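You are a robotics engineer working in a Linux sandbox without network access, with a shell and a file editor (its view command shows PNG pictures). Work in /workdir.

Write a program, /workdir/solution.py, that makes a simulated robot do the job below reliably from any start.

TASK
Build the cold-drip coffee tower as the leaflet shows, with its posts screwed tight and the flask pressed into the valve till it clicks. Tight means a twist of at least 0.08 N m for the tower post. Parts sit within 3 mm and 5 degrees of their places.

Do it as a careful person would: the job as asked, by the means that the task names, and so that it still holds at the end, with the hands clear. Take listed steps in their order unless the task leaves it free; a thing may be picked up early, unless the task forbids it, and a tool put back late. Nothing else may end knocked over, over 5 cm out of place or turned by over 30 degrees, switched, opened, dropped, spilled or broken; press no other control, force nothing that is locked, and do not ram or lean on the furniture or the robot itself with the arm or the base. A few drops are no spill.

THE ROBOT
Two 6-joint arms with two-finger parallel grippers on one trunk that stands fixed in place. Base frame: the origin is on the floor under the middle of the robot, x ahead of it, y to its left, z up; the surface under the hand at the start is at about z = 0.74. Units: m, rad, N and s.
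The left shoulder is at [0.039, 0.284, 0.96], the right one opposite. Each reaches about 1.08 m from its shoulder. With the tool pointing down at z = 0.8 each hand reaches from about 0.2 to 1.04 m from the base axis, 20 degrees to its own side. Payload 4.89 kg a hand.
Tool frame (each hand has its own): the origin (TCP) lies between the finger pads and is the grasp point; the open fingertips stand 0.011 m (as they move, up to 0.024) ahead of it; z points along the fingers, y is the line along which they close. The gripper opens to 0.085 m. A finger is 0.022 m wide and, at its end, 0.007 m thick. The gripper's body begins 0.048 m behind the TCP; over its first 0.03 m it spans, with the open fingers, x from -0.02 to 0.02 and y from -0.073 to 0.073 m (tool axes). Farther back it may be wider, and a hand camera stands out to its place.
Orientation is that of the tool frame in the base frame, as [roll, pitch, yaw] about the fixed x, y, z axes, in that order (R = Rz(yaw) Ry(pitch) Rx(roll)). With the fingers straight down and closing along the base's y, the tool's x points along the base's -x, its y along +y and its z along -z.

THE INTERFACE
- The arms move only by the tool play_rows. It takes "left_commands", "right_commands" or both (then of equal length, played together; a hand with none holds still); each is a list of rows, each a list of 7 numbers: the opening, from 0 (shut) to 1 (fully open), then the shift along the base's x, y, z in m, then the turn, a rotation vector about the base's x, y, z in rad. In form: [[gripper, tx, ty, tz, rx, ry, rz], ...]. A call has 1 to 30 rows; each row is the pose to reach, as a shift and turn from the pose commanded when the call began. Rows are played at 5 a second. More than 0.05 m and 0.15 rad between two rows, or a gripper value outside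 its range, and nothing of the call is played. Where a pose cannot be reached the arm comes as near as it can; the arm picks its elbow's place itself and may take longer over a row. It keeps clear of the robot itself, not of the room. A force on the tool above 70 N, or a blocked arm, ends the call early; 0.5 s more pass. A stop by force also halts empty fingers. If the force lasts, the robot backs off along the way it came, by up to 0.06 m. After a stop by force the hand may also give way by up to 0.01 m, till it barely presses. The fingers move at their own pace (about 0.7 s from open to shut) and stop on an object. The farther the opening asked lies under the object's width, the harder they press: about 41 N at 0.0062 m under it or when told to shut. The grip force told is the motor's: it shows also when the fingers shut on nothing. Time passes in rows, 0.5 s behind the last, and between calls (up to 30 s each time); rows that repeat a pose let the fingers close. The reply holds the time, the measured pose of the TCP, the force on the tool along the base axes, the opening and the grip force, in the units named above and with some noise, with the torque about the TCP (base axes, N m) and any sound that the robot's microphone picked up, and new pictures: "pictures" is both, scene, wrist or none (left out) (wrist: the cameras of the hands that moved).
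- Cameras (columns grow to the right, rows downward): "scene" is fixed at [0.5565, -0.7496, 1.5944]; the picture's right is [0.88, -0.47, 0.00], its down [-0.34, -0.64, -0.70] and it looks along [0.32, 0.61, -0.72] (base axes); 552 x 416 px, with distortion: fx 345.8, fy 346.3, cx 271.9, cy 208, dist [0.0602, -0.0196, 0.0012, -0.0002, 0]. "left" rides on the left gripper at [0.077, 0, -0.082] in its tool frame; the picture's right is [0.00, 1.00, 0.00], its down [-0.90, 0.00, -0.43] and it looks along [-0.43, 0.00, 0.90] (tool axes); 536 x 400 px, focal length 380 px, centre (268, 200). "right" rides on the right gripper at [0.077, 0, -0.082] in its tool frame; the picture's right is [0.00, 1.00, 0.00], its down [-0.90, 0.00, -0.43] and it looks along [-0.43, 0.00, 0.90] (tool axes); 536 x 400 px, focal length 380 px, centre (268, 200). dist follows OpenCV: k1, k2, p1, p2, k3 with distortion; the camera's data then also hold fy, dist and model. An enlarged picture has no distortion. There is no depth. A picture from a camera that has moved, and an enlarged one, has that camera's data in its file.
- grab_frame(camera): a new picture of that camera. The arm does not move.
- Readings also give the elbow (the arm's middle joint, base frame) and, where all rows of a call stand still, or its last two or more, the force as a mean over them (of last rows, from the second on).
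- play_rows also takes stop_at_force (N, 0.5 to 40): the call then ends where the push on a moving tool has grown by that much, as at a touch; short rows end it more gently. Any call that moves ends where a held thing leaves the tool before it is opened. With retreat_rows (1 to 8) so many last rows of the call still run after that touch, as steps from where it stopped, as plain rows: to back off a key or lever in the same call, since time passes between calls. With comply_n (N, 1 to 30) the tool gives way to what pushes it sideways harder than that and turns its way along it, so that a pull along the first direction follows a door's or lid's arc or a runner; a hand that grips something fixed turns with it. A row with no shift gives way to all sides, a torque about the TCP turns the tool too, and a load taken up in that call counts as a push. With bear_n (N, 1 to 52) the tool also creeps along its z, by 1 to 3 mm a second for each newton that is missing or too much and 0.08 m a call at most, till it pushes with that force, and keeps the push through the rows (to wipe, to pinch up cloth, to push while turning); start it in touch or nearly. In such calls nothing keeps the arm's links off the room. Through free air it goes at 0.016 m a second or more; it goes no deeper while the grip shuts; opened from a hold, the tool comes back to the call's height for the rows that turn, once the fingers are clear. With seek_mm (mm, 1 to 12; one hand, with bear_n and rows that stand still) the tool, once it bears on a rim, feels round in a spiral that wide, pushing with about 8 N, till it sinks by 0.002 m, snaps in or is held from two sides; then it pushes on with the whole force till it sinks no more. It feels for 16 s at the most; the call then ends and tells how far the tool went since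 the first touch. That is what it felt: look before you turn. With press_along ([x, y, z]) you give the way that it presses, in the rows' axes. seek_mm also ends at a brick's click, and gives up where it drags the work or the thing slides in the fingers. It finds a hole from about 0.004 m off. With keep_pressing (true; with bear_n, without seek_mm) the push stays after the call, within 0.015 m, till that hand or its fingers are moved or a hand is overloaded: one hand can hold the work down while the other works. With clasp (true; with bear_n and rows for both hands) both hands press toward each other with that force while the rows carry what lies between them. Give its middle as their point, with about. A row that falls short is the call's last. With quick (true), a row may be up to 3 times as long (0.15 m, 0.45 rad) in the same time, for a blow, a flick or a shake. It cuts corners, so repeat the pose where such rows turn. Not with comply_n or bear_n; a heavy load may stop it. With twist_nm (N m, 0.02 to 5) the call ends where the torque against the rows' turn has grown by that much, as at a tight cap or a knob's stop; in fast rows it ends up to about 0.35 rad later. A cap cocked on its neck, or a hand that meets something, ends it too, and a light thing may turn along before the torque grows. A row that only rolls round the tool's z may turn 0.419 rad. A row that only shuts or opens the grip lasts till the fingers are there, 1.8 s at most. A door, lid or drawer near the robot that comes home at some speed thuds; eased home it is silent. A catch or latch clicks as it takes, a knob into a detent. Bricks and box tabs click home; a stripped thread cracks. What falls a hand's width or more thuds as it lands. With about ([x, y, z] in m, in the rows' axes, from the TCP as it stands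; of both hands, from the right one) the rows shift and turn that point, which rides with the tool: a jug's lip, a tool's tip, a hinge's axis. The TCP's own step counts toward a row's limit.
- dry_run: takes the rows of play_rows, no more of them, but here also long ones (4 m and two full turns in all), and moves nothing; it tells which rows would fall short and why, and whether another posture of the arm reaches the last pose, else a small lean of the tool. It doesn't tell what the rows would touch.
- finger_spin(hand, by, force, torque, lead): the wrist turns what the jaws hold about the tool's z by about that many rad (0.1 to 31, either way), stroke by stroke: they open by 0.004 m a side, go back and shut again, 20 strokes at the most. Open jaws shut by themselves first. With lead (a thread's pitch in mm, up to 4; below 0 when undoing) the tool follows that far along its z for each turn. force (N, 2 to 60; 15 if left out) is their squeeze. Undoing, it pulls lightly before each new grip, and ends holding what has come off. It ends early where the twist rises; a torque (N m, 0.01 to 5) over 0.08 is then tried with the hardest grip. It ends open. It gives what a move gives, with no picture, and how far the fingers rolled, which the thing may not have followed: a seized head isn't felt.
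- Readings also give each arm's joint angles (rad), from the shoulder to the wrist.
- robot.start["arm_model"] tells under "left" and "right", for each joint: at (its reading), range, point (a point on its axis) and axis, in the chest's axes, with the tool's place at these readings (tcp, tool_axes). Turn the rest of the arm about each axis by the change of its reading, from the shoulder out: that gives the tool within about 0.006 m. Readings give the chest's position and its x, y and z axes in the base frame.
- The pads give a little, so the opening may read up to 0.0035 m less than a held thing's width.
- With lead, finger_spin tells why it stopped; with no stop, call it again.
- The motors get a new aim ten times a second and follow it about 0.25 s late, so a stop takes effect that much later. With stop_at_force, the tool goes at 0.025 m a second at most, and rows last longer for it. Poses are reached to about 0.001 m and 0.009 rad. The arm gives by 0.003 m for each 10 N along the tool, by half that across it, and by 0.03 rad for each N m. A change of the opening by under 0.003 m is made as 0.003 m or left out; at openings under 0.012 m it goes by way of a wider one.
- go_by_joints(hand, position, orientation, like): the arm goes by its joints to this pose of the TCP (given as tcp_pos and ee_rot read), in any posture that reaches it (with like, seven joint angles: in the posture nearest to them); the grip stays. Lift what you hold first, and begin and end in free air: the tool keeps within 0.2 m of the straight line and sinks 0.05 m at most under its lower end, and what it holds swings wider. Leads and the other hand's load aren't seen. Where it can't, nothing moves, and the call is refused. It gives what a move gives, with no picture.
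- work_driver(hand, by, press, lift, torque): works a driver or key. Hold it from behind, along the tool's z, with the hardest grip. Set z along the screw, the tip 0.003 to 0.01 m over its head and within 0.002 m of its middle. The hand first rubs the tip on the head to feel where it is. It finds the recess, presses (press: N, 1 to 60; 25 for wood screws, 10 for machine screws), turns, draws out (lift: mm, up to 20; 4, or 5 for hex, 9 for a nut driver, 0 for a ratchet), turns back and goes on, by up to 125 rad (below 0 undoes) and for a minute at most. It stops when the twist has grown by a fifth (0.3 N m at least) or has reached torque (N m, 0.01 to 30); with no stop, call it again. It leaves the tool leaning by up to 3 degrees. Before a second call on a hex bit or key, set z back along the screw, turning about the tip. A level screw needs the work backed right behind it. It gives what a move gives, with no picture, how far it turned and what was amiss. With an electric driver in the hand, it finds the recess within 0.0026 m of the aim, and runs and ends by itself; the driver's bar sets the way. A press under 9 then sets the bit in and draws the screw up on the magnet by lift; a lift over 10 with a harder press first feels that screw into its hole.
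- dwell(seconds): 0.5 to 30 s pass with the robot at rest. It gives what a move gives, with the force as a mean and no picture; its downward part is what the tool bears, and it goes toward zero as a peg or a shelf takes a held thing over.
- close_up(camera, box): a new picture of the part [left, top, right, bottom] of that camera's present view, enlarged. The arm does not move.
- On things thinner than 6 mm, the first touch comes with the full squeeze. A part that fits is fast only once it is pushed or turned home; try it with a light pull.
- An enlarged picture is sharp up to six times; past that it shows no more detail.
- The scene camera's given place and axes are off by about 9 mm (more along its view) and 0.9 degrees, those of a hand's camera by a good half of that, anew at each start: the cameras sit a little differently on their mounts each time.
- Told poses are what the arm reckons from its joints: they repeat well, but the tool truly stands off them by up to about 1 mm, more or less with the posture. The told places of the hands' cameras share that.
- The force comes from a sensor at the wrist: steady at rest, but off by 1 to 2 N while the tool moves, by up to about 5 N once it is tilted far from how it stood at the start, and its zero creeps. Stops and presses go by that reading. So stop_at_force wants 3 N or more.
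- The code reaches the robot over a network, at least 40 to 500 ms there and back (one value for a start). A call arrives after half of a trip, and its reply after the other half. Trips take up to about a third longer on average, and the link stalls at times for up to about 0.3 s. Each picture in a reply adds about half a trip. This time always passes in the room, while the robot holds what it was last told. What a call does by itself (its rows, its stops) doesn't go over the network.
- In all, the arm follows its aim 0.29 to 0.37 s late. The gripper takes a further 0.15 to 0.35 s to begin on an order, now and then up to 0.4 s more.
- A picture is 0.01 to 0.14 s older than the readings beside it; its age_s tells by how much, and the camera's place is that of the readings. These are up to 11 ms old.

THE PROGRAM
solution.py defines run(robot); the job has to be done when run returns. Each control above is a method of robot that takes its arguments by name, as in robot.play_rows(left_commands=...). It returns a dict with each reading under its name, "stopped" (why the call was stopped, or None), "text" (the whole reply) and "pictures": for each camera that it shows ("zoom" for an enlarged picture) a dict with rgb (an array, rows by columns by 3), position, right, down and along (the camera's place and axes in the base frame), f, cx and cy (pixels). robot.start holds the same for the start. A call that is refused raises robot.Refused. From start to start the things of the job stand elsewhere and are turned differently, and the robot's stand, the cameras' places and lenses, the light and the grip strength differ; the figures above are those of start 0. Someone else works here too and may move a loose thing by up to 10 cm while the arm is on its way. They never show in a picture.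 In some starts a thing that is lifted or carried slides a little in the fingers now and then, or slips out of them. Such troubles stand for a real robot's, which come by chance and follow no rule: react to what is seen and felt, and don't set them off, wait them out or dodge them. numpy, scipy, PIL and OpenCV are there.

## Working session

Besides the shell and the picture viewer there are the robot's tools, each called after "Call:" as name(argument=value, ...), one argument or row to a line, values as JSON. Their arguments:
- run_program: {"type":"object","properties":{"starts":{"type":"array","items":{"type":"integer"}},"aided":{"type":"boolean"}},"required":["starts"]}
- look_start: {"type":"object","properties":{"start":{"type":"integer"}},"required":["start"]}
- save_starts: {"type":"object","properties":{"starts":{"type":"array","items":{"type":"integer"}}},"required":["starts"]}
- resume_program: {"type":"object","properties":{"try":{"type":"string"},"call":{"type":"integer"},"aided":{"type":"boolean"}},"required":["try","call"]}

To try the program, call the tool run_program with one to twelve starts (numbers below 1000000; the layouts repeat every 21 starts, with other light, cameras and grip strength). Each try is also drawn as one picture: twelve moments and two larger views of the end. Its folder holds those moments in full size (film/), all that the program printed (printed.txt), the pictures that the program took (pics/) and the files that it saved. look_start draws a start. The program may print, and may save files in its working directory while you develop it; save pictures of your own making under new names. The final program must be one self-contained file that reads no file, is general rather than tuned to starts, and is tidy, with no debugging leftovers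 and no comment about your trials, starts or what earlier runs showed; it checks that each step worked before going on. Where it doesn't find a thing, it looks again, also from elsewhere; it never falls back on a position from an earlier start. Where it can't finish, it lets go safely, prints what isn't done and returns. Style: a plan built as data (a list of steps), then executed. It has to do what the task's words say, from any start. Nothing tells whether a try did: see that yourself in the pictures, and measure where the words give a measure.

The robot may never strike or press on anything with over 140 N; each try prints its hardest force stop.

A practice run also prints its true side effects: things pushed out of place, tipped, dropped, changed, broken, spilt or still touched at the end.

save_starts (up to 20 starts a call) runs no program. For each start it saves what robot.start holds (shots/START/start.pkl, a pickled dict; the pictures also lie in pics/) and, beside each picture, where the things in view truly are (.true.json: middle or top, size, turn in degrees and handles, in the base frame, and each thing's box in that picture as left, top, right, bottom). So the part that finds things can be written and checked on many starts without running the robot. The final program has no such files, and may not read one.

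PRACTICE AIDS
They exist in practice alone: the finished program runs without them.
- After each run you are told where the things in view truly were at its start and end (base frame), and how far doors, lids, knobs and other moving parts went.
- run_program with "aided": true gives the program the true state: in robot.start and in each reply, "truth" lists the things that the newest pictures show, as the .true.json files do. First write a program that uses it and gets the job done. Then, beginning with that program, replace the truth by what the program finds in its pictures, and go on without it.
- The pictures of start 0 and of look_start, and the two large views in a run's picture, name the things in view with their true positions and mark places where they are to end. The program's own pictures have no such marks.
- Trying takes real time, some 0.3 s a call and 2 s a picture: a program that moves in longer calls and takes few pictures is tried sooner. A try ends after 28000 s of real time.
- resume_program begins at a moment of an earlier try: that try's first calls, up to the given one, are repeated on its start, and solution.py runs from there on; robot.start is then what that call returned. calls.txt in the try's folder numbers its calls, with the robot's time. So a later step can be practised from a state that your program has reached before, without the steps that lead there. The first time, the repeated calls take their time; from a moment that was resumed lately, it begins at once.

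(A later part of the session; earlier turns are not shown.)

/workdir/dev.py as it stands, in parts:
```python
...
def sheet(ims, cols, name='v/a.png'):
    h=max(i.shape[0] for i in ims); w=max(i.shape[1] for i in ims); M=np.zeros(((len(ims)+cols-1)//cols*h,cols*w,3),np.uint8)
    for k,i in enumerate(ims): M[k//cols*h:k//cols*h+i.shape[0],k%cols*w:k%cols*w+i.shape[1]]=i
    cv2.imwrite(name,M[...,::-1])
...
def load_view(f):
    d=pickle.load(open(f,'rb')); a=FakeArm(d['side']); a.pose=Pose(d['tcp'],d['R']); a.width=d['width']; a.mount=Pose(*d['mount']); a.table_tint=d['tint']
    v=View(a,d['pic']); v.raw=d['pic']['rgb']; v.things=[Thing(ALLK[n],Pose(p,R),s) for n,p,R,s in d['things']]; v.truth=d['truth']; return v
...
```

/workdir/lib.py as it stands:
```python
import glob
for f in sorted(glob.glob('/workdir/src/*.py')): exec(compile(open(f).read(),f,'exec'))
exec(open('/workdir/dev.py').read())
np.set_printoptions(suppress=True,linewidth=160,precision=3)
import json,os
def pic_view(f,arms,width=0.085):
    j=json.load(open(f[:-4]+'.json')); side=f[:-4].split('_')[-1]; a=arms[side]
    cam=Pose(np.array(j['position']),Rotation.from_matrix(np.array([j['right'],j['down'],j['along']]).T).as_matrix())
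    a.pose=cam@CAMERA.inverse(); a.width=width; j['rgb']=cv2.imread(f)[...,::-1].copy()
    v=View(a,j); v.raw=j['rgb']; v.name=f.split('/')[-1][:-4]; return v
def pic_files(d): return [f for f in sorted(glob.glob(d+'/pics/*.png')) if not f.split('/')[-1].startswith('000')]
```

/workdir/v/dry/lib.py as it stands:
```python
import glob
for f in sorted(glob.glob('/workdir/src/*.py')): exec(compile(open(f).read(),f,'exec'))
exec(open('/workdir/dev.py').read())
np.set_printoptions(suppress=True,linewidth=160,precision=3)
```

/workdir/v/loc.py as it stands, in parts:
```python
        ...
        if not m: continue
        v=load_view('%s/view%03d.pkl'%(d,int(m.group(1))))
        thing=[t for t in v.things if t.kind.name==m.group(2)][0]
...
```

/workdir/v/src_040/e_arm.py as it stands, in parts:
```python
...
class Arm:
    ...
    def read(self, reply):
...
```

View /workdir/runs/040_start116/film.png

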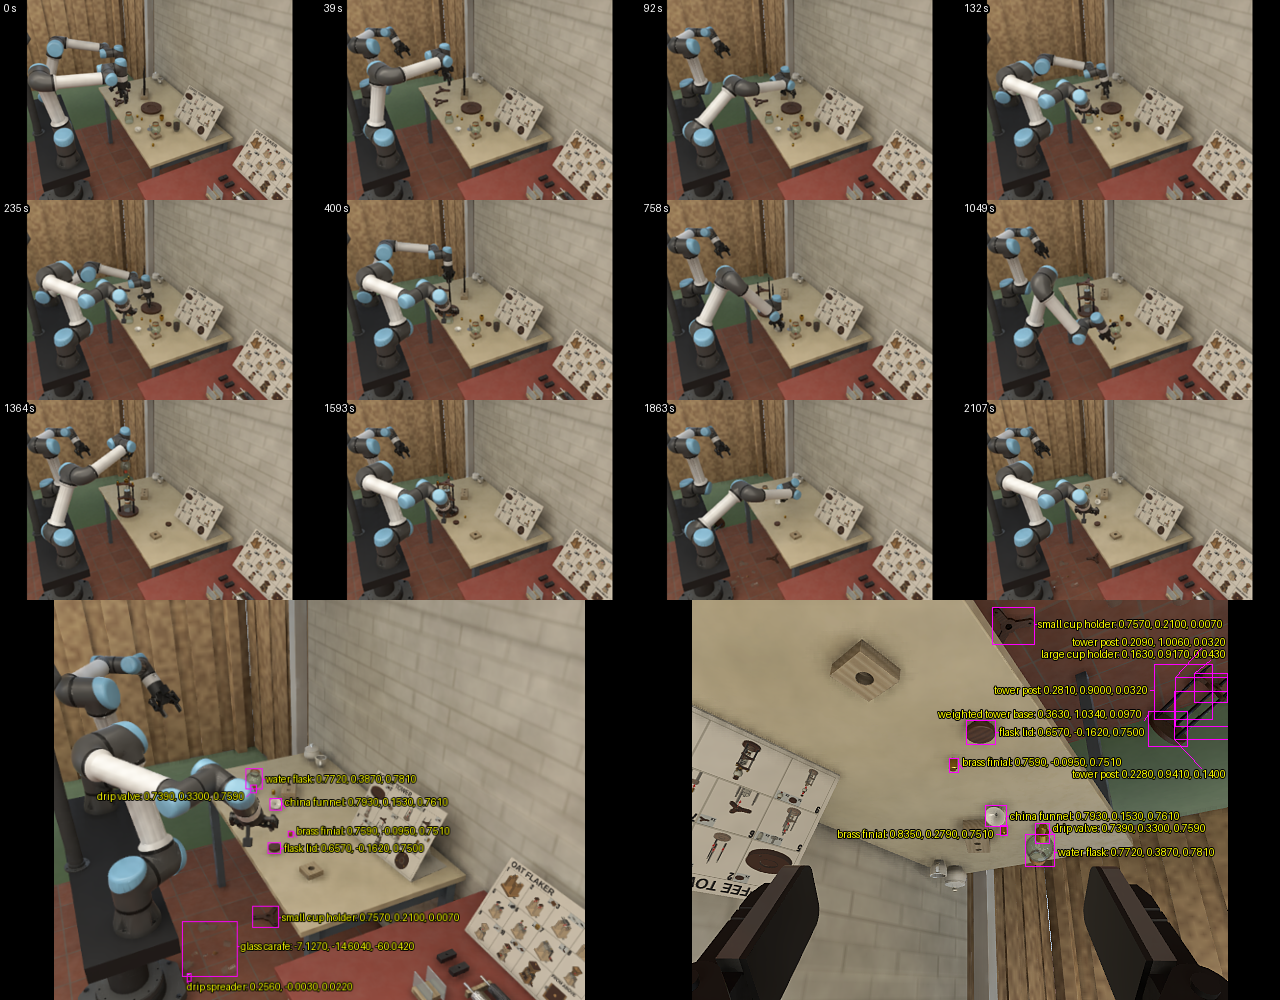

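```bash
cd /workdir; sed -n '250,404p' runs/040_start116/log.txt | cut -c1-230
```

```text
431/122   lower False [0.860 -0.123 1.065] push [-1.1 0.4 0.4]
434/123 confirm valve [0.7 0.3 -0.0] merit 0.83 0.87 60
434/123 == step 19 check the funnel once more t 1326.10 cpu 131 MB 276
438/125 inspect 0.67 33 0.60 55 moved 6.40
438/125 == step 20 press the flask into the valve till it clicks t 1335.60 cpu 132 MB 276
438/125 take flask right tilt 25.00 over
442/127 locate flask [0.6 0.2 0.0] tilt 0.00 spin 0.00 merits 0.71 0.65
445/127   width 47.70 force [-1.2 -1.9 0.3]
446/128     true-est *flask [-0.2 -0.8  1. ] t0
446/128   stands 0.58 [-0.4 0.1 -0.2] 0.58 0.30 0.25 0.30 0.28
449/129     true-est *flask [0.1 0.4 1.1] t0
449/129   hold 0.64
449/129   tower [0.1 0.2] -0.03 support 0.46 92
449/129   tower [0.6 0.6] 0.04 support 0.48 92
449/129   bearer [0.0 0.0] merit 0.00 0
452/129   lower False [-0.1 0.9 24.2] push [0.1 0.4 0.5]
453/129   lower False [0.1 0.5 1.4] push [0.2 0.4 1.7]
454/129   press [0.662 0.058 1.047] [1.2 0.1 29.0] 47.10 snap
455/129   eased [0.660 0.057 1.047] [0.1 -1.1 -2.0]
458/130 confirm flask on its valve [-0.3 0.4 -0.0] merit 0.39 0.13 196
460/131   tower [-0.3 -0.2] -0.01 support 0.64 433
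460/131   tower [-0.3 -0.2] -0.02 support 0.65 432
460/131 confirm flask on its valve [0.6 -1.0 0.0] merit 0.66 0.60 169
460/131 == step 21 put the lid on the flask t 1387.20 cpu 136 MB 276
460/131 take lid right tilt 25.00 over
463/133 locate lid [-0.2 -0.2 -0.0] tilt 0.00 spin -0.00 merits 1.00 1.00
466/133   width 51.50 force [-0.7 -2.1 0.5]
467/134     true-est *lid [ 0.1 -0.1 -0. ] t0
467/134   stands 0.97 [-0.2 -0.3 -0.1] 0.97 0.31 0.43 0.19 0.17
470/135     true-est *lid [-0.1  0.1  0.5] t0
470/135   hold 0.85
470/135   tower [0.2 0.1] 0.04 support 0.55 130
470/135   tower [0.5 0.3] 0.19 support 0.58 130
470/135   bearer [-0.4 0.9] merit 0.38 41
473/135   lower False [-0.3 0.1 12.1] push [0.4 0.4 0.5]
474/135   lower False [-0.4 0.1 0.8] push [0.4 0.2 0.6]
477/136 confirm lid [-0.6 0.5 -0.0] merit 0.98 1.00 28
477/136 == step 22 check the funnel a last time t 1430.30 cpu 140 MB 276
483/138 inspect 0.28 39 0.48 45 moved 6.26
483/138 TROUBLE the funnel has left its place 
483/138 == step 9 put the funnel on the carafe t 1448.10 cpu 140 MB 276
483/138 take lid left tilt 25.00 over
487/140 locate lid [-0.8 1.1 -0.0] tilt 0.00 spin 0.00 merits 0.99 0.99
490/140   width 51.20 force [-0.8 0.1 0.0]
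491/141     true-est *lid [-0.1 -0.3  0.5] t0
491/141   stands 0.96 [-0.4 -0.2 -0.2] 0.96 0.27 0.52 0.30 0.37
495/142     true-est *lid [-0.   0.1  0.9] t0
495/142   hold 0.87
498/142 set down lid [0.655 -0.140 0.740] 0.00 [0.2 -0.2 -0.6]
500/142 take flask on its valve left tilt 25.00 over
505/144 locate flask on its valve [-0.8 0.5 0.0] tilt 0.00 spin -0.00 merits 0.40 0.30
508/144   width 46.80 force [-0.2 -0.8 -0.1]
509/145   stands 0.34 [-0.6 0.1 -0.3] 0.34 0.25 0.32 0.25 0.21
513/146   hold 0.60
516/146 set down flask on its valve [0.715 0.265 0.740] 0.00 [0.7 -0.6 0.4]
518/146 take finial right tilt 0.00 under
523/148 locate finial [-0.5 -0.3 -0.0] tilt 0.00 spin -0.00 merits 0.86 0.86
526/148   width 17.70 force [1.8 0.0 0.7]
527/149     true-est *finia [-0.2  0.1 -0.1] t0
527/149   stands 0.97 [-0.6 -0.0 0.0] 0.97 0.45 0.27 0.28 0.37
531/150     true-est *finia [-0.4 -0.2 -0.8] t0
531/150   hold 0.90
534/150 set down finial [0.760 -0.095 0.740] 0.00 [-0.4 -0.1 0.3]
536/150 take finial left tilt 12.00 over
540/152 locate finial [-0.8 0.7 0.0] tilt 0.00 spin -0.00 merits 0.88 0.89
543/152   width 17.70 force [-1.6 1.2 0.7]
544/153     true-est *finia [ 0.4 -0.8 -0.1] t0
544/153   stands 0.93 [-0.4 -0.0 -0.1] 0.93 0.60 0.30 0.45 0.42
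548/154     true-est *finia [-0.8 -1.1 -0.5] t0
548/154   hold 0.90
551/154 set down finial [0.805 0.160 0.740] 0.00 [0.4 -0.2 0.2]
553/154 take finial left tilt 0.00 under
557/156 locate finial [-0.0 1.1 -0.0] tilt 0.00 spin -0.00 merits 0.73 0.81
560/156   width 18.00 force [-0.9 0.5 0.8]
561/157     true-est *finia [ 0.2 -1.  -0.1] t0
561/157   stands 0.86 [-0.7 0.0 0.0] 0.86 0.22 0.21 0.24 0.14
565/158     true-est *finia [-0.3 -1.2  0.2] t0
565/158   hold 0.86
568/158 set down finial [0.835 0.280 0.740] 0.00 [-0.1 -0.2 0.4]
570/158 take small holder left tilt 0.00 under
573/160 locate small holder [-0.9 0.7 -0.0] tilt 0.00 spin -0.08 merits 0.93 0.93 0.58 0.93
576/160   width 27.90 force [-2.1 -0.3 0.3]
577/161     true-est *small [ 0.9 -1.3 -0. ] t0
577/161   stands 0.00 [0.0 -0.0 -0.0] 0.00 0.00 0.00 0.00 0.00
579/161 TROUBLE the small holder sat askew in the fingers 
579/161 == step 9 put the funnel on the carafe t 1689.80 cpu 160 MB 276
587/165     true-est base [-29.8 -25.4  17. ] t11 post [-37.1 -32.7  21. ] t11 post [ -2.4 -79.   21. ] t11 post [ 18.9 -24.4  -1. ] t11 large [ -7.8 -44.2  10.5] t11 caraf [-21.8 -33.4  16. ] t11 cup [ -0.8 -50.4  13. ] t11 sprea
589/166     true-est base [-32.8 -22.4   0. ] t0 post [-63.1  -8.7   0. ] t0 post [-29.4 -55.    0. ] t0 post [-6.1 -2.4  0. ] t0 large [-32.8 -23.2   0.5] t0 caraf [-32.8 -22.4   0. ] t0 cup [-32.8 -23.4   0. ] t0 sprea [-403.8  
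591/167     true-est base [-32.8 -22.4   0. ] t0 post [-63.1  -8.7   0. ] t0 post [-29.4 -55.    0. ] t0 post [-6.1 -2.4  0. ] t0 large [-32.8 -23.2   0.5] t0 caraf [-32.8 -22.4   0. ] t0 cup [-32.8 -23.4   0. ] t0 sprea [-403.8  
593/168     true-est base [-32.8 -22.4   0. ] t0 post [-63.1  -8.7   0. ] t0 post [-29.4 -55.    0. ] t0 post [-6.1 -2.4  0. ] t0 large [-32.8 -23.2   0.5] t0 caraf [-32.8 -22.4   0. ] t0 cup [-32.8 -23.4   0. ] t0 sprea [-403.8  
595/169     true-est base [-32.8 -22.4   0. ] t0 post [-63.1  -8.7   0. ] t0 post [-29.4 -55.    0. ] t0 post [-6.1 -2.4  0. ] t0 large [-32.8 -23.2   0.5] t0 caraf [-32.8 -22.4   0. ] t0 cup [-32.8 -23.4   0. ] t0 sprea [-403.8  
597/170     true-est base [-32.8 -22.4   0. ] t0 post [-63.1  -8.7   0. ] t0 post [-29.4 -55.    0. ] t0 post [-6.1 -2.4  0. ] t0 large [-32.8 -23.2   0.5] t0 caraf [-32.8 -22.4   0. ] t0 cup [-32.8 -23.4   0. ] t0 sprea [-403.8  
599/171     true-est base [-32.8 -22.4   0. ] t0 post [-63.1  -8.7   0. ] t0 post [-29.4 -55.    0. ] t0 post [-6.1 -2.4  0. ] t0 large [-32.8 -23.2   0.5] t0 caraf [-32.8 -22.4   0. ] t0 cup [-32.8 -23.4   0. ] t0 sprea [-403.8  
602/172     true-est base [-32.8 -22.4   0. ] t0 post [-63.1  -8.7   0. ] t0 post [-29.4 -55.    0. ] t0 post [-6.1 -2.4  0. ] t0 large [-32.8 -23.2   0.5] t0 caraf [-32.8 -22.4   0. ] t0 cup [-32.8 -23.4   0. ] t0 sprea [-403.8  
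605/173     true-est base [-32.8 -22.4   0. ] t0 post [-63.1  -8.7   0. ] t0 post [-29.4 -55.    0. ] t0 post [-6.1 -2.4  0. ] t0 large [-32.8 -23.2   0.5] t0 caraf [-32.8 -22.4   0. ] t0 cup [-32.8 -23.4   0. ] t0 sprea [-403.8  
608/174     true-est base [-32.8 -22.4   0. ] t0 post [-63.1  -8.7   0. ] t0 post [-29.4 -55.    0. ] t0 post [-6.1 -2.4  0. ] t0 large [-32.8 -23.2   0.5] t0 caraf [-32.8 -22.4   0. ] t0 cup [-32.8 -23.4   0. ] t0 sprea [-403.8  
608/174 TROUBLE the small holder is nowhere in view 
608/174 == step 9 put the funnel on the carafe t 1793.20 cpu 202 MB 276
611/175     true-est base [-32.8 -22.4   0. ] t0 post [-63.1  -8.7   0. ] t0 post [-29.4 -55.    0. ] t0 post [-6.1 -2.4  0. ] t0 large [-32.8 -23.2   0.5] t0 caraf [-32.8 -22.4   0. ] t0 cup [-32.8 -23.4   0. ] t0 sprea [-403.8  
613/176     true-est base [-32.8 -22.4   0. ] t0 post [-63.1  -8.7   0. ] t0 post [-29.4 -55.    0. ] t0 post [-6.1 -2.4  0. ] t0 large [-32.8 -23.2   0.5] t0 caraf [-32.8 -22.4   0. ] t0 cup [-32.8 -23.4   0. ] t0 sprea [-403.8  
615/177     true-est base [-32.8 -22.4   0. ] t0 post [-63.1  -8.7   0. ] t0 post [-29.4 -55.    0. ] t0 post [-6.1 -2.4  0. ] t0 large [-32.8 -23.2   0.5] t0 caraf [-32.8 -22.4   0. ] t0 cup [-32.8 -23.4   0. ] t0 sprea [-403.8  
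617/178     true-est base [-32.8 -22.4   0. ] t0 post [-63.1  -8.7   0. ] t0 post [-29.4 -55.    0. ] t0 post [-6.1 -2.4  0. ] t0 large [-32.8 -23.2   0.5] t0 caraf [-32.8 -22.4   0. ] t0 cup [-32.8 -23.4   0. ] t0 sprea [-403.8  
618/178 TROUBLE the left arm was stopped: stopped in row 12 (left hand): the force on the tool passed its limit at 100 N (the readings are from after the stop); the commanded pose is now the measured one 
618/178 == step 9 put the funnel on the carafe t 1827.30 cpu 209 MB 276
618/178 take spreader right tilt 0.00 under
621/179     true-est base [-39.8 -15.4   0. ] t0 post [-77.1  -0.7   0. ] t0 post [-34.4 -54.    0. ] t0 post [-10.1   9.6   0. ] t0 large [-40.8 -15.5   0.5] t0 caraf [-39.8 -14.4   0. ] t0 cup [-40.8 -15.4   0. ] t0 sprea [-403.
622/180     true-est base [-39.8 -15.4   0. ] t0 post [-77.1  -0.7   0. ] t0 post [-34.4 -54.    0. ] t0 post [-10.1   9.6   0. ] t0 large [-40.8 -15.5   0.5] t0 caraf [-39.8 -14.4   0. ] t0 cup [-40.8 -15.4   0. ] t0 sprea [-403.
622/180 locate spreader [-0.1 -0.8 -0.0] tilt 0.00 spin -0.00 merits 0.17 0.19
624/180 TROUBLE the fingers met something on their way to the spreader 
625/180 == step 9 put the funnel on the carafe t 1847.60 cpu 211 MB 276
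627/181     true-est base [-39.8 -15.4   0. ] t0 post [-77.1  -0.7   0. ] t0 post [-34.4 -54.    0. ] t0 post [-10.1   9.6   0. ] t0 large [-40.8 -15.5   0.5] t0 caraf [-39.8 -14.4   0. ] t0 cup [-40.8 -15.4   0. ] t0
629/182     true-est base [-129.8   24.6   -1. ] t1 post [-104.1  -22.7    0. ] t1 post [13.6 28.   0. ] t1 post [-89.1 104.6   0. ] t1 large [-133.2   24.9   -0.5] t1 caraf [-131.8   24.6   -1. ] t1 cup [-134.8   25.6   -1. ] t1
631/183     true-est base [-298.8  983.6 -655. ] t100 post [-480.1  835.3 -762. ] t100 post [-362.4  886.  -762. ] t100 post [-465.1  962.6 -762. ] t100 large [-479.   881.8 -852.5] t100 caraf [ -7786.8 -14661.4 -60850. ] t146 cup
635/184     true-est base [-296.8  976.6 -655. ] t101 post [-476.1  824.3 -765. ] t101 post [-358.4  875.  -765. ] t101 post [-461.1  951.6 -765. ] t101 large [-486.5  875.  -855.5] t104 caraf [ -7786.8 -14661.4 -60850. ] t146 cup
638/185     true-est base [-296.8  976.6 -655. ] t101 post [-476.1  824.3 -765. ] t101 post [-358.4  875.  -765. ] t101 post [-461.1  951.6 -765. ] t101 large [-486.5  875.  -855.5] t104 caraf [ -7786.8 -14661.4 -60850. ] t146 cup
638/185 found again spreader [0.798 0.147 0.771] tilt 48.16 moved 11.81
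638/185     true-est [-541.9 -149.6 -748.6] true tilt 0
640/186     true-est base [-296.8  976.6 -655. ] t101 post [-476.1  824.3 -765. ] t101 post [-358.4  875.  -765. ] t101 post [-461.1  951.6 -765. ] t101 large [-486.5  875.  -855.5] t104 caraf [ -7786.8 -14661.4 -60850. ] t146 cup
642/187     true-est base [-296.8  976.6 -655. ] t101 post [-476.1  824.3 -765. ] t101 post [-358.4  875.  -765. ] t101 post [-461.1  951.6 -765. ] t101 large [-486.5  875.  -855.5] t104 caraf [ -7786.8 -14661.4 -60850. ] t146 cup
644/188     true-est base [-296.8  976.6 -655. ] t101 post [-476.1  824.3 -765. ] t101 post [-358.4  875.  -765. ] t101 post [-461.1  951.6 -765. ] t101 large [-486.5  875.  -855.5] t104 caraf [ -7786.8 -14661.4 -60850. ] t146 cup
646/189     true-est base [-296.8  976.6 -655. ] t101 post [-476.1  824.3 -765. ] t101 post [-358.4  875.  -765. ] t101 post [-461.1  951.6 -765. ] t101 large [-486.5  875.  -855.5] t104 caraf [ -7786.8 -14661.4 -60850. ] t146 cup
649/190     true-est base [-296.8  976.6 -655. ] t101 post [-476.1  824.3 -765. ] t101 post [-358.4  875.  -765. ] t101 post [-461.1  951.6 -765. ] t101 large [-486.5  875.  -855.5] t104 caraf [ -7786.8 -14661.4 -60850. ] t146 cup
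649/190 found again finial [0.799 0.176 0.752] tilt 0.00 moved 0.89
649/190     true-est [0.3 0.1 -0.6] true tilt 0
651/191     true-est base [-296.8  976.6 -655. ] t101 post [-476.1  824.3 -765. ] t101 post [-358.4  875.  -765. ] t101 post [-461.1  951.6 -765. ] t101 large [-486.5  875.  -855.5] t104 caraf [ -7786.8 -14661.4 -60850. ] t146 cup
653/192     true-est base [-296.8  976.6 -655. ] t101 post [-476.1  824.3 -765. ] t101 post [-358.4  875.  -765. ] t101 post [-461.1  951.6 -765. ] t101 large [-486.5  875.  -855.5] t104 caraf [ -7786.8 -14661.4 -60850. ] t146 cup
655/193     true-est base [-296.8  976.6 -655. ] t101 post [-476.1  824.3 -765. ] t101 post [-358.4  875.  -765. ] t101 post [-461.1  951.6 -765. ] t101 large [-486.5  875.  -855.5] t104 caraf [ -7786.8 -14661.4 -60850. ] t146 cup
657/194     true-est base [-296.8  976.6 -655. ] t101 post [-476.1  824.3 -765. ] t101 post [-358.4  875.  -765. ] t101 post [-461.1  951.6 -765. ] t101 large [-486.5  875.  -855.5] t104 caraf [ -7786.8 -14661.4 -60850. ] t146 cup
660/195     true-est base [-296.8  976.6 -655. ] t101 post [-476.1  824.3 -765. ] t101 post [-358.4  875.  -765. ] t101 post [-461.1  951.6 -765. ] t101 large [-486.5  875.  -855.5] t104 caraf [ -7786.8 -14661.4 -60850. ] t146 cup
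660/195 found again spreader [0.793 0.159 0.753] tilt 132.14 moved 1.30
660/195     true-est [-537.1 -162.1 -730.9] true tilt 0
662/196     true-est base [-296.8  976.6 -655. ] t101 post [-476.1  824.3 -765. ] t101 post [-358.4  875.  -765. ] t101 post [-461.1  951.6 -765. ] t101 large [-486.5  875.  -855.5] t104 caraf [ -7786.8 -14661.4 -60850. ] t146 cup
664/197     true-est base [-296.8  976.6 -655. ] t101 post [-476.1  824.3 -765. ] t101 post [-358.4  875.  -765. ] t101 post [-461.1  951.6 -765. ] t101 large [-486.5  875.  -855.5] t104 caraf [ -7786.8 -14661.4 -60850. ] t146 cup
666/198     true-est base [-296.8  976.6 -655. ] t101 post [-476.1  824.3 -765. ] t101 post [-358.4  875.  -765. ] t101 post [-461.1  951.6 -765. ] t101 large [-486.5  875.  -855.5] t104 caraf [ -7786.8 -14661.4 -60850. ] t146 cup
668/199     true-est base [-296.8  976.6 -655. ] t101 post [-476.1  824.3 -765. ] t101 post [-358.4  875.  -765. ] t101 post [-461.1  951.6 -765. ] t101 large [-486.5  875.  -855.5] t104 caraf [ -7786.8 -14661.4 -60850. ] t146 cup
672/200     true-est base [-296.8  976.6 -655. ] t101 post [-476.1  824.3 -765. ] t101 post [-358.4  875.  -765. ] t101 post [-461.1  951.6 -765. ] t101 large [-486.5  875.  -855.5] t104 caraf [ -7786.8 -14661.4 -60850. ] t146 cup
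672/200 found again flask on its valve [0.764 0.375 0.777] tilt 70.64 moved 0.29
672/200 take cup left tilt 0.00 under
675/201     true-est base [-296.8  976.6 -655. ] t101 post [-476.1  824.3 -765. ] t101 post [-358.4  875.  -765. ] t101 post [-461.1  951.6 -765. ] t101 large [-486.5  875.  -855.5] t104 caraf [ -7786.8 -14661.4 -60850. ] t146 cup
676/202     true-est base [-296.8  976.6 -655. ] t101 post [-476.1  824.3 -765. ] t101 post [-358.4  875.  -765. ] t101 post [-461.1  951.6 -765. ] t101 large [-486.5  875.  -855.5] t104 caraf [ -7786.8 -14661.4 -60850. ] t146 cup
676/202 locate cup [0.3 -0.0 0.0] tilt 0.00 spin 0.00 merits 0.06 0.06
679/202   width 47.10 force [-1.1 -0.5 0.2]
680/202 TROUBLE the fingers did not close on the cup 
681/202 == step 9 put the funnel on the carafe t 2011.00 cpu 236 MB 276
683/203     true-est base [-296.8  976.6 -655. ] t101 post [-476.1  824.3 -765. ] t101 post [-358.4  875.  -765. ] t101 post [-461.1  951.6 -765. ] t101 large [-486.5  875.  -855.5] t104 caraf [ -7786.8 -14661.4 -60850. ] t146
685/204     true-est base [-296.8  976.6 -655. ] t101 post [-476.1  824.3 -765. ] t101 post [-358.4  875.  -765. ] t101 post [-461.1  951.6 -765. ] t101 large [-486.5  875.  -855.5] t104 caraf [ -7786.8 -14661.4 -60850. ] t146
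687/205     true-est base [-296.8  976.6 -655. ] t101 post [-476.1  824.3 -765. ] t101 post [-358.4  875.  -765. ] t101 post [-461.1  951.6 -765. ] t101 large [-486.5  875.  -855.5] t104 caraf [ -7786.8 -14661.4 -60850. ] t146
690/206     true-est base [-296.8  976.6 -655. ] t101 post [-476.1  824.3 -765. ] t101 post [-358.4  875.  -765. ] t101 post [-461.1  951.6 -765. ] t101 large [-486.5  875.  -855.5] t104 caraf [ -7786.8 -14661.4 -60850. ] t146
693/207     true-est base [-296.8  976.6 -655. ] t101 post [-476.1  824.3 -765. ] t101 post [-358.4  875.  -765. ] t101 post [-461.1  951.6 -765. ] t101 large [-486.5  875.  -855.5] t104 caraf [ -7786.8 -14661.4 -60850. ] t146
696/208     true-est base [-296.8  976.6 -655. ] t101 post [-476.1  824.3 -765. ] t101 post [-358.4  875.  -765. ] t101 post [-461.1  951.6 -765. ] t101 large [-486.5  875.  -855.5] t104 caraf [ -7786.8 -14661.4 -60850. ] t146
699/209     true-est base [-296.8  976.6 -655. ] t101 post [-476.1  824.3 -765. ] t101 post [-358.4  875.  -765. ] t101 post [-461.1  951.6 -765. ] t101 large [-486.5  875.  -855.5] t104 caraf [ -7786.8 -14661.4 -60850. ] t146
702/210     true-est base [-296.8  976.6 -655. ] t101 post [-476.1  824.3 -765. ] t101 post [-358.4  875.  -765. ] t101 post [-461.1  951.6 -765. ] t101 large [-486.5  875.  -855.5] t104 caraf [ -7786.8 -14661.4 -60850. ] t146
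705/211     true-est base [-296.8  976.6 -655. ] t101 post [-476.1  824.3 -765. ] t101 post [-358.4  875.  -765. ] t101 post [-461.1  951.6 -765. ] t101 large [-486.5  875.  -855.5] t104 caraf [ -7786.8 -14661.4 -60850. ] t146
708/212     true-est base [-296.8  976.6 -655. ] t101 post [-476.1  824.3 -765. ] t101 post [-358.4  875.  -765. ] t101 post [-461.1  951.6 -765. ] t101 large [-486.5  875.  -855.5] t104 caraf [ -7786.8 -14661.4 -60850. ] t146
708/212 TROUBLE the cup is nowhere in view 
```

```bash
cd /workdir; for d in runs/0{35,36,37,39,40}_start*; do [ -f $d/log.txt ] && echo $d $(grep inspect $d/log.txt | cut -d' ' -f3- | tr '\n' '|'); done; ls runs/040_start116/fit13[6-9]* runs/040_start116/fit1[56]*; grep -h -e 'TWEAK shove' -e shoved runs/040_*/log.txt | cut -c1-150
```

```text
runs/036_start44 0.68 42 0.56 39 moved 3.73|0.70 33 0.57 28 moved 9.38|0.72 34 0.70 38 moved 2.24|
runs/036_start48 0.65 20 0.84 16 moved 1.89|0.67 23 0.81 16 moved 2.17|0.71 21 0.79 17 moved 2.40|
runs/036_start50 0.47 31 0.61 32 moved 2.70|0.60 41 0.77 41 moved 2.65|0.54 42 0.70 38 moved 2.89|
runs/036_start59 0.71 21 0.81 21 moved 1.89|0.76 21 0.77 26 moved 2.44|0.75 30 0.75 30 moved 1.55|
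runs/036_start60 0.66 37 0.73 37 moved 2.57|0.63 38 0.65 30 moved 2.70|0.70 22 0.73 26 moved 1.93|
runs/036_start61 0.40 35 0.58 34 moved 3.08|0.46 35 0.64 35 moved 2.42|0.55 29 0.55 30 moved 2.49|
runs/036_start62 0.54 24 0.59 23 moved 2.14|0.60 41 0.59 32 moved 3.01|0.65 27 0.75 28 moved 2.93|
runs/036_start67 0.66 40 0.69 42 moved 1.44|0.74 27 0.86 29 moved 3.67|0.70 28 0.68 28 moved 1.24|0.52 28 0.59 35 moved 2.15|
runs/036_start70 0.82 34 0.81 34 moved 1.45|0.58 35 0.71 28 moved 3.86|0.62 35 0.68 27 moved 4.17|
runs/036_start74 0.43 42 0.68 34 moved 1.66|0.56 30 0.79 22 moved 2.62|0.61 28 0.68 41 moved 5.36|
runs/037_start67 0.69 29 0.76 29 moved 3.58|0.49 29 0.57 32 moved 2.05|
runs/039_start93 0.59 29 0.74 31 moved 3.75|
runs/040_start100 0.69 16 0.68 14 moved 1.28|0.67 36 0.67 36 moved 2.73|0.71 14 0.77 15 moved 1.34|
runs/040_start101 0.67 32 0.79 29 moved 1.41|0.67 18 0.93 15 moved 1.84|0.89 22 0.95 20 moved 2.72|
runs/040_start102 0.58 44 0.73 44 moved 1.21|0.59 45 0.61 37 moved 2.48|0.77 28 0.75 28 moved 1.72|
runs/040_start103 0.64 25 0.65 27 moved 2.39|0.57 49 0.65 47 moved 2.01|0.69 24 0.97 17 moved 2.75|
runs/040_start104 0.70 41 0.78 36 moved 2.92|0.71 48 0.73 46 moved 3.35|0.77 41 0.68 36 moved 2.33|
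runs/040_start107 0.65 26 0.62 33 moved 3.09|0.66 33 0.72 31 moved 3.20|0.70 36 0.79 31 moved 2.64|
runs/040_start109 0.69 35 0.71 36 moved 1.87|0.80 25 0.86 25 moved 3.11|0.81 24 0.80 25 moved 2.66|
runs/040_start111 0.58 45 0.57 48 moved 2.53|0.70 22 0.76 17 moved 2.63|0.65 20 0.74 17 moved 2.28|
runs/040_start112 0.61 25 0.64 25 moved 4.16|0.63 32 0.66 25 moved 2.85|0.66 32 0.71 27 moved 3.29|
runs/040_start113 0.82 30 0.86 32 moved 2.36|0.58 37 0.73 36 moved 2.39|0.65 36 0.72 36 moved 1.97|
runs/040_start116 0.63 37 0.66 33 moved 1.75|0.67 33 0.60 55 moved 6.40|0.28 39 0.48 45 moved 6.26|
runs/040_start93 0.71 42 0.68 42 moved 1.69|0.70 30 0.63 31 moved 1.54|0.72 55 0.73 53 moved 2.05|
runs/040_start116/fit136_111.jpg
runs/040_start116/fit138_112.jpg
runs/040_start116/fit150_121.jpg
runs/040_start116/fit152_122.jpg
runs/040_start116/fit153_123.jpg
runs/040_start116/fit154_124.jpg
runs/040_start116/fit156_125.jpg
runs/040_start116/fit157_126.jpg
runs/040_start116/fit158_127.jpg
runs/040_start116/fit160_128.jpg
runs/040_start116/fit161_129.jpg
267/73   shoved [25.0 -43.4 0.1] [-0.2 -0.5 -0.3]
269/73 TWEAK shove spreader [0.700 0.325 0.762] 0.00 True [0.725 0.280 0.762]
351/101   shoved [-25.2 43.6 0.5] [-0.5 -0.5 3.4]
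353/101 TWEAK shove finial [0.717 -0.461 0.749] 90.00 True [0.692 -0.417 0.750]
180/50   shoved [25.3 43.4 -0.1] [0.2 -0.5 1.4]
182/50 TWEAK shove funnel [0.591 0.164 0.751] 0.00 True [0.617 0.208 0.751]
327/94   shoved [-40.4 69.2 0.2] [0.1 -0.4 1.1]
329/94 TWEAK shove finial [0.764 -0.243 0.749] 90.00 True [0.724 -0.174 0.749]
253/73   shoved [50.0 -0.4 -0.1] [-2.7 1.2 -1.6]
255/73 TWEAK shove spreader [0.771 -0.152 0.762] 0.00 True [0.821 -0.152 0.762]
311/92   shoved [80.3 0.2 0.2] [-0.3 0.5 -1.1]
313/92 TWEAK shove finial [0.588 -0.287 0.752] 0.00 True [0.668 -0.287 0.752]
257/74   shoved [-94.8 55.0 -0.3] [1.0 -1.6 0.9]
259/74 TWEAK shove spreader [0.944 0.011 0.762] 0.00 True [0.849 0.066 0.762]
372/108   shoved [49.8 -0.1 -0.1] [-1.1 -0.8 1.1]
374/108 TWEAK shove valve [0.640 0.235 0.766] 0.00 True [0.690 0.235 0.766]
399/109   shoved [0.1 109.7 -0.3] [0.600 -0.600 0.900]
401/109 TWEAK shove valve [0.925 0.459 0.759] 72.65 True [0.925 0.569 0.758]
205/60   shoved [-24.7 43.5 -0.7] [-0.7 -0.4 0.8]
207/60 TWEAK shove funnel [0.738 -0.237 0.751] 0.00 True [0.712 -0.193 0.750]
350/104   shoved [-40.3 -68.7 -0.0] [-0.3 -1.1 0.4]
352/104 TWEAK shove finial [0.672 -0.408 0.749] 90.00 True [0.632 -0.477 0.749]
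194/53   shoved [95.4 54.9 0.3] [-0.1 -0.1 0.5]
196/53 TWEAK shove funnel [0.614 0.087 0.751] 0.00 True [0.711 0.142 0.751]
360/105   shoved [-40.1 -68.8 -0.5] [1.1 1.6 0.7]
362/105 TWEAK shove finial [0.753 -0.441 0.749] 90.00 True [0.713 -0.510 0.749]
265/70   shoved [-56.0 -95.1 0.1] [-0.9 2.2 0.3]
267/70 TWEAK shove spreader [0.900 -0.117 0.762] 0.00 True [0.844 -0.213 0.762]
351/98   shoved [-95.5 55.1 -0.3] [0.1 0.2 -0.4]
353/98 TWEAK shove finial [0.930 0.254 0.749] 90.00 True [0.834 0.308 0.749]
253/69   shoved [49.9 0.3 1.0] [-0.1 -0.3 0.6]
255/69 TWEAK shove spreader [0.763 -0.163 0.762] 0.00 True [0.814 -0.163 0.763]
315/88   shoved [-43.2 -24.3 0.3] [0.2 -0.6 0.1]
317/88 TWEAK shove finial [0.875 -0.289 0.752] 0.00 True [0.832 -0.313 0.752]
353/101   shoved [69.3 -40.4 0.6] [0.9 -0.1 -0.4]
355/101 TWEAK shove finial [0.754 -0.438 0.749] 90.00 True [0.824 -0.479 0.750]
480/135   shoved [-80.9 -1.3 0.2] [0.4 1.1 -0.6]
482/135 TWEAK shove lid [0.913 -0.289 0.750] 0.00 True [0.833 -0.291 0.750]
300/82   shoved [-0.7 -50.2 0.1] [-0.1 0.9 -0.3]
302/82 TWEAK shove finial [0.658 -0.468 0.752] 0.00 True [0.658 -0.518 0.752]
400/113   shoved [-39.7 -69.5 -0.1] [0.0 3.2 1.0]
402/113 TWEAK shove valve [0.754 -0.438 0.759] 72.65 True [0.714 -0.508 0.759]
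271/80   shoved [0.3 49.6 -0.3] [0.0 -0.4 -0.3]
273/80 TWEAK shove cup [0.645 -0.207 0.789] 0.00 True [0.646 -0.158 0.789]
306/92   shoved [-80.1 0.2 -0.5] [0.4 0.1 -1.1]
308/92 TWEAK shove spreader [0.925 -0.191 0.762] 0.00 True [0.845 -0.190 0.761]
```

```bash
cd /workdir; export OMP_NUM_THREADS=1; cat > v/look116.py <<'E'
exec(open('lib.py').read())
D='runs/040_start116/'
ims=[]
for n in (137,138,160,161,162,163,164,165,166):
    v=load_view(D+'view%03d.pkl'%n)
    tr={}
    for t in v.truth: tr.setdefault(t['name'],t)
    print(n,v.arm.side,v.arm.pose.p,[(k.split()[-1],t['centre'],t['tilt']) for k,t in tr.items() if any(w in k for w in('funnel','base','small'))])
    im=np.ascontiguousarray(v.raw[::-1,::-1]); cv2.putText(im,str(n),(4,392),0,0.7,(255,255,0),2); ims.append(im)
sheet(ims,3)
E
python3 v/look116.py; awk '$1>=570 && $1<=590' runs/040_start116/trace.txt | grep -v '^ ' | cut -c1-230
```

```text
137 left [0.6   0.202 0.979] [('base', [0.659, 0.057, 0.752], 0), ('holder', [0.671, 0.072, 1.034], 0), ('funnel', [0.659, 0.057, 0.861], 0)]
138 left [0.489 0.013 0.945] [('base', [0.659, 0.057, 0.752], 0), ('holder', [0.671, 0.072, 1.034], 0), ('funnel', [0.659, 0.057, 0.861], 0)]
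160 left [0.618 0.063 1.132] [('base', [0.659, 0.057, 0.752], 0), ('holder', [0.671, 0.072, 1.034], 0), ('funnel', [0.659, 0.057, 0.861], 0)]
161 left [0.617 0.063 1.052] [('base', [0.659, 0.057, 0.752], 0), ('holder', [0.671, 0.072, 1.034], 0), ('funnel', [0.659, 0.057, 0.861], 0)]
162 left [0.511 0.059 1.018] [('base', [0.659, 0.057, 0.752], 0), ('holder', [0.671, 0.072, 1.034], 0), ('funnel', [0.659, 0.057, 0.861], 0)]
163 left [0.683 0.215 1.012] [('base', [0.659, 0.057, 0.752], 0), ('holder', [0.671, 0.072, 1.034], 0), ('funnel', [0.659, 0.057, 0.861], 0)]
164 left [0.578 0.083 1.039] [('base', [0.659, 0.057, 0.752], 0), ('holder', [0.671, 0.072, 1.034], 0), ('funnel', [0.659, 0.057, 0.861], 0)]
165 left [ 0.593 -0.012  1.023] [('base', [0.63, 0.032, 0.769], 11), ('holder', [0.676, 0.013, 1.046], 11), ('funnel', [0.646, 0.017, 0.875], 11)]
166 left [0.784 0.068 1.012] [('base', [0.627, 0.035, 0.752], 0), ('holder', [0.699, 0.07, 1.027], 5), ('funnel', [0.793, 0.153, 0.761], 45)]
570 t1669 l play_r 8 [ 0.   0.1 79.6] p [834.4 280.4 848.4] F [-1.5 -0.1  0.1] T [0.01, -0.2, -0.03] w26.7 
571 t1675 l play_r 19 [-216.5 -218.3  284.1] p [ 618.2   62.8 1132.2] F [-0.8  1.  -0.3] T [-0.13, -0.12, -0.01] w44.0 
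572 t1676 r play_r 1 [0. 0. 0.] p [ 449.6 -550.5 1139.9] F [-0.9 -3.1  1.4] T [0.31, -0.03, 0.05] w26.7 
573 t1677 l play_r 1 [0. 0. 0.] p [ 618.3   63.  1132.2] F [-0.7  1.  -0.2] T [-0.12, -0.11, 0.0] w44.0 
574 t1679 l play_r 2 [-0.9  0.8 -0. ] p [ 617.4   63.2 1132.4] F [-0.7  0.9 -0.2] T [-0.1, -0.1, -0.01] w44.0 
575 t1683 l play_r 17 [  0.   0. -80.] p [ 617.    63.5 1052.1] F [-1.5  0.6  0.5] T [-0.06, -0.23, 0.01] w44.0 
576 t1685 l play_r 2 [0. 0. 0.] p [ 617.    63.4 1052.2] F [-2.1 -0.3  0.3] T [-0.08, -0.32, 0.02] w27.9 
577 t1686 l play_r 1 [0. 0. 0.] p [ 617.    63.4 1052.2] F [-1.9  0.   0.2] T [-0.04, -0.29, 0.02] w27.9 
578 t1688 l play_r 2 [0. 0. 0.] p [ 617.    63.4 1052.2] F [-1.7  0.4  0.4] T [-0.03, -0.25, 0.0] w37.2 
579 t1690 l play_r 8 [ 0.  0. 80.] p [ 616.8   63.5 1131.9] F [-0.9  0.2  0.3] T [0.0, -0.14, -0.02] w37.2 
580 t1692 l play_r 7 [-106.6   -4.5 -114.8] p [ 510.9   59.3 1017.8] F [-0.3  0.6  0.4] T [-0.09, -0.05, -0.02] w85.3 
581 t1693 l play_r 1 [0. 0. 0.] p [ 510.9   59.4 1017.7] F [-0.1  0.6  0.1] T [-0.08, -0.03, -0.01] w85.3 
582 t1697 l play_r 13 [172.6 156.7  -5.7] p [ 683.4  215.6 1011.4] F [-1.8  0.5  0.5] T [-0.01, -0.27, 0.05] w85.3 
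583 t1698 l play_r 1 [0. 0. 0.] p [ 683.3  215.4 1011.6] F [-1.9  0.5  0.4] T [-0.02, -0.28, 0.06] w85.3 
584 t1705 l play_r 12 [-105.5 -132.2   27. ] p [ 577.5   83.3 1038.7] F [-0.3  1.1  0.1] T [-0.14, -0.04, 0.02] w85.3 
585 t1706 l play_r 1 [0. 0. 0.] p [ 577.5   83.4 1038.7] F [-0.3  1.1  0.1] T [-0.15, -0.03, 0.01] w85.3 
586 t1714 l play_r 7 [ 15.5 -95.9 -21.3] p [ 592.9  -11.7 1023.4] F [-6.1  4.1 11.5] T [0.21, -0.93, 0.33] w85.6 
587 t1715 l play_r 1 [0. 0. 0.] p [ 592.9  -11.8 1023.4] F [-6.1  4.1 11.2] T [0.17, -0.92, 0.35] w85.6 
588 t1727 l play_r 13 [191.3  80.6  -5.7] p [ 784.4   68.  1011.4] F [-0.5  0.7  0.2] T [-0.1, -0.07, 0.0] w85.3 {'heard': 'thud, thud, thud'}
589 t1728 l play_r 1 [0. 0. 0.] p [ 784.3   68.  1011.5] F [-0.6  0.6  0.1] T [-0.08, -0.07, -0.01] w85.3 {'heard': 'thud'}
590 t1737 l play_r 15 [ 53.1 -82.2   0. ] p [ 837.3  -13.9 1012. ] F [ 0.2 -0.9 -0.5] T [0.15, 0.01, 0.01] w85.3 
```

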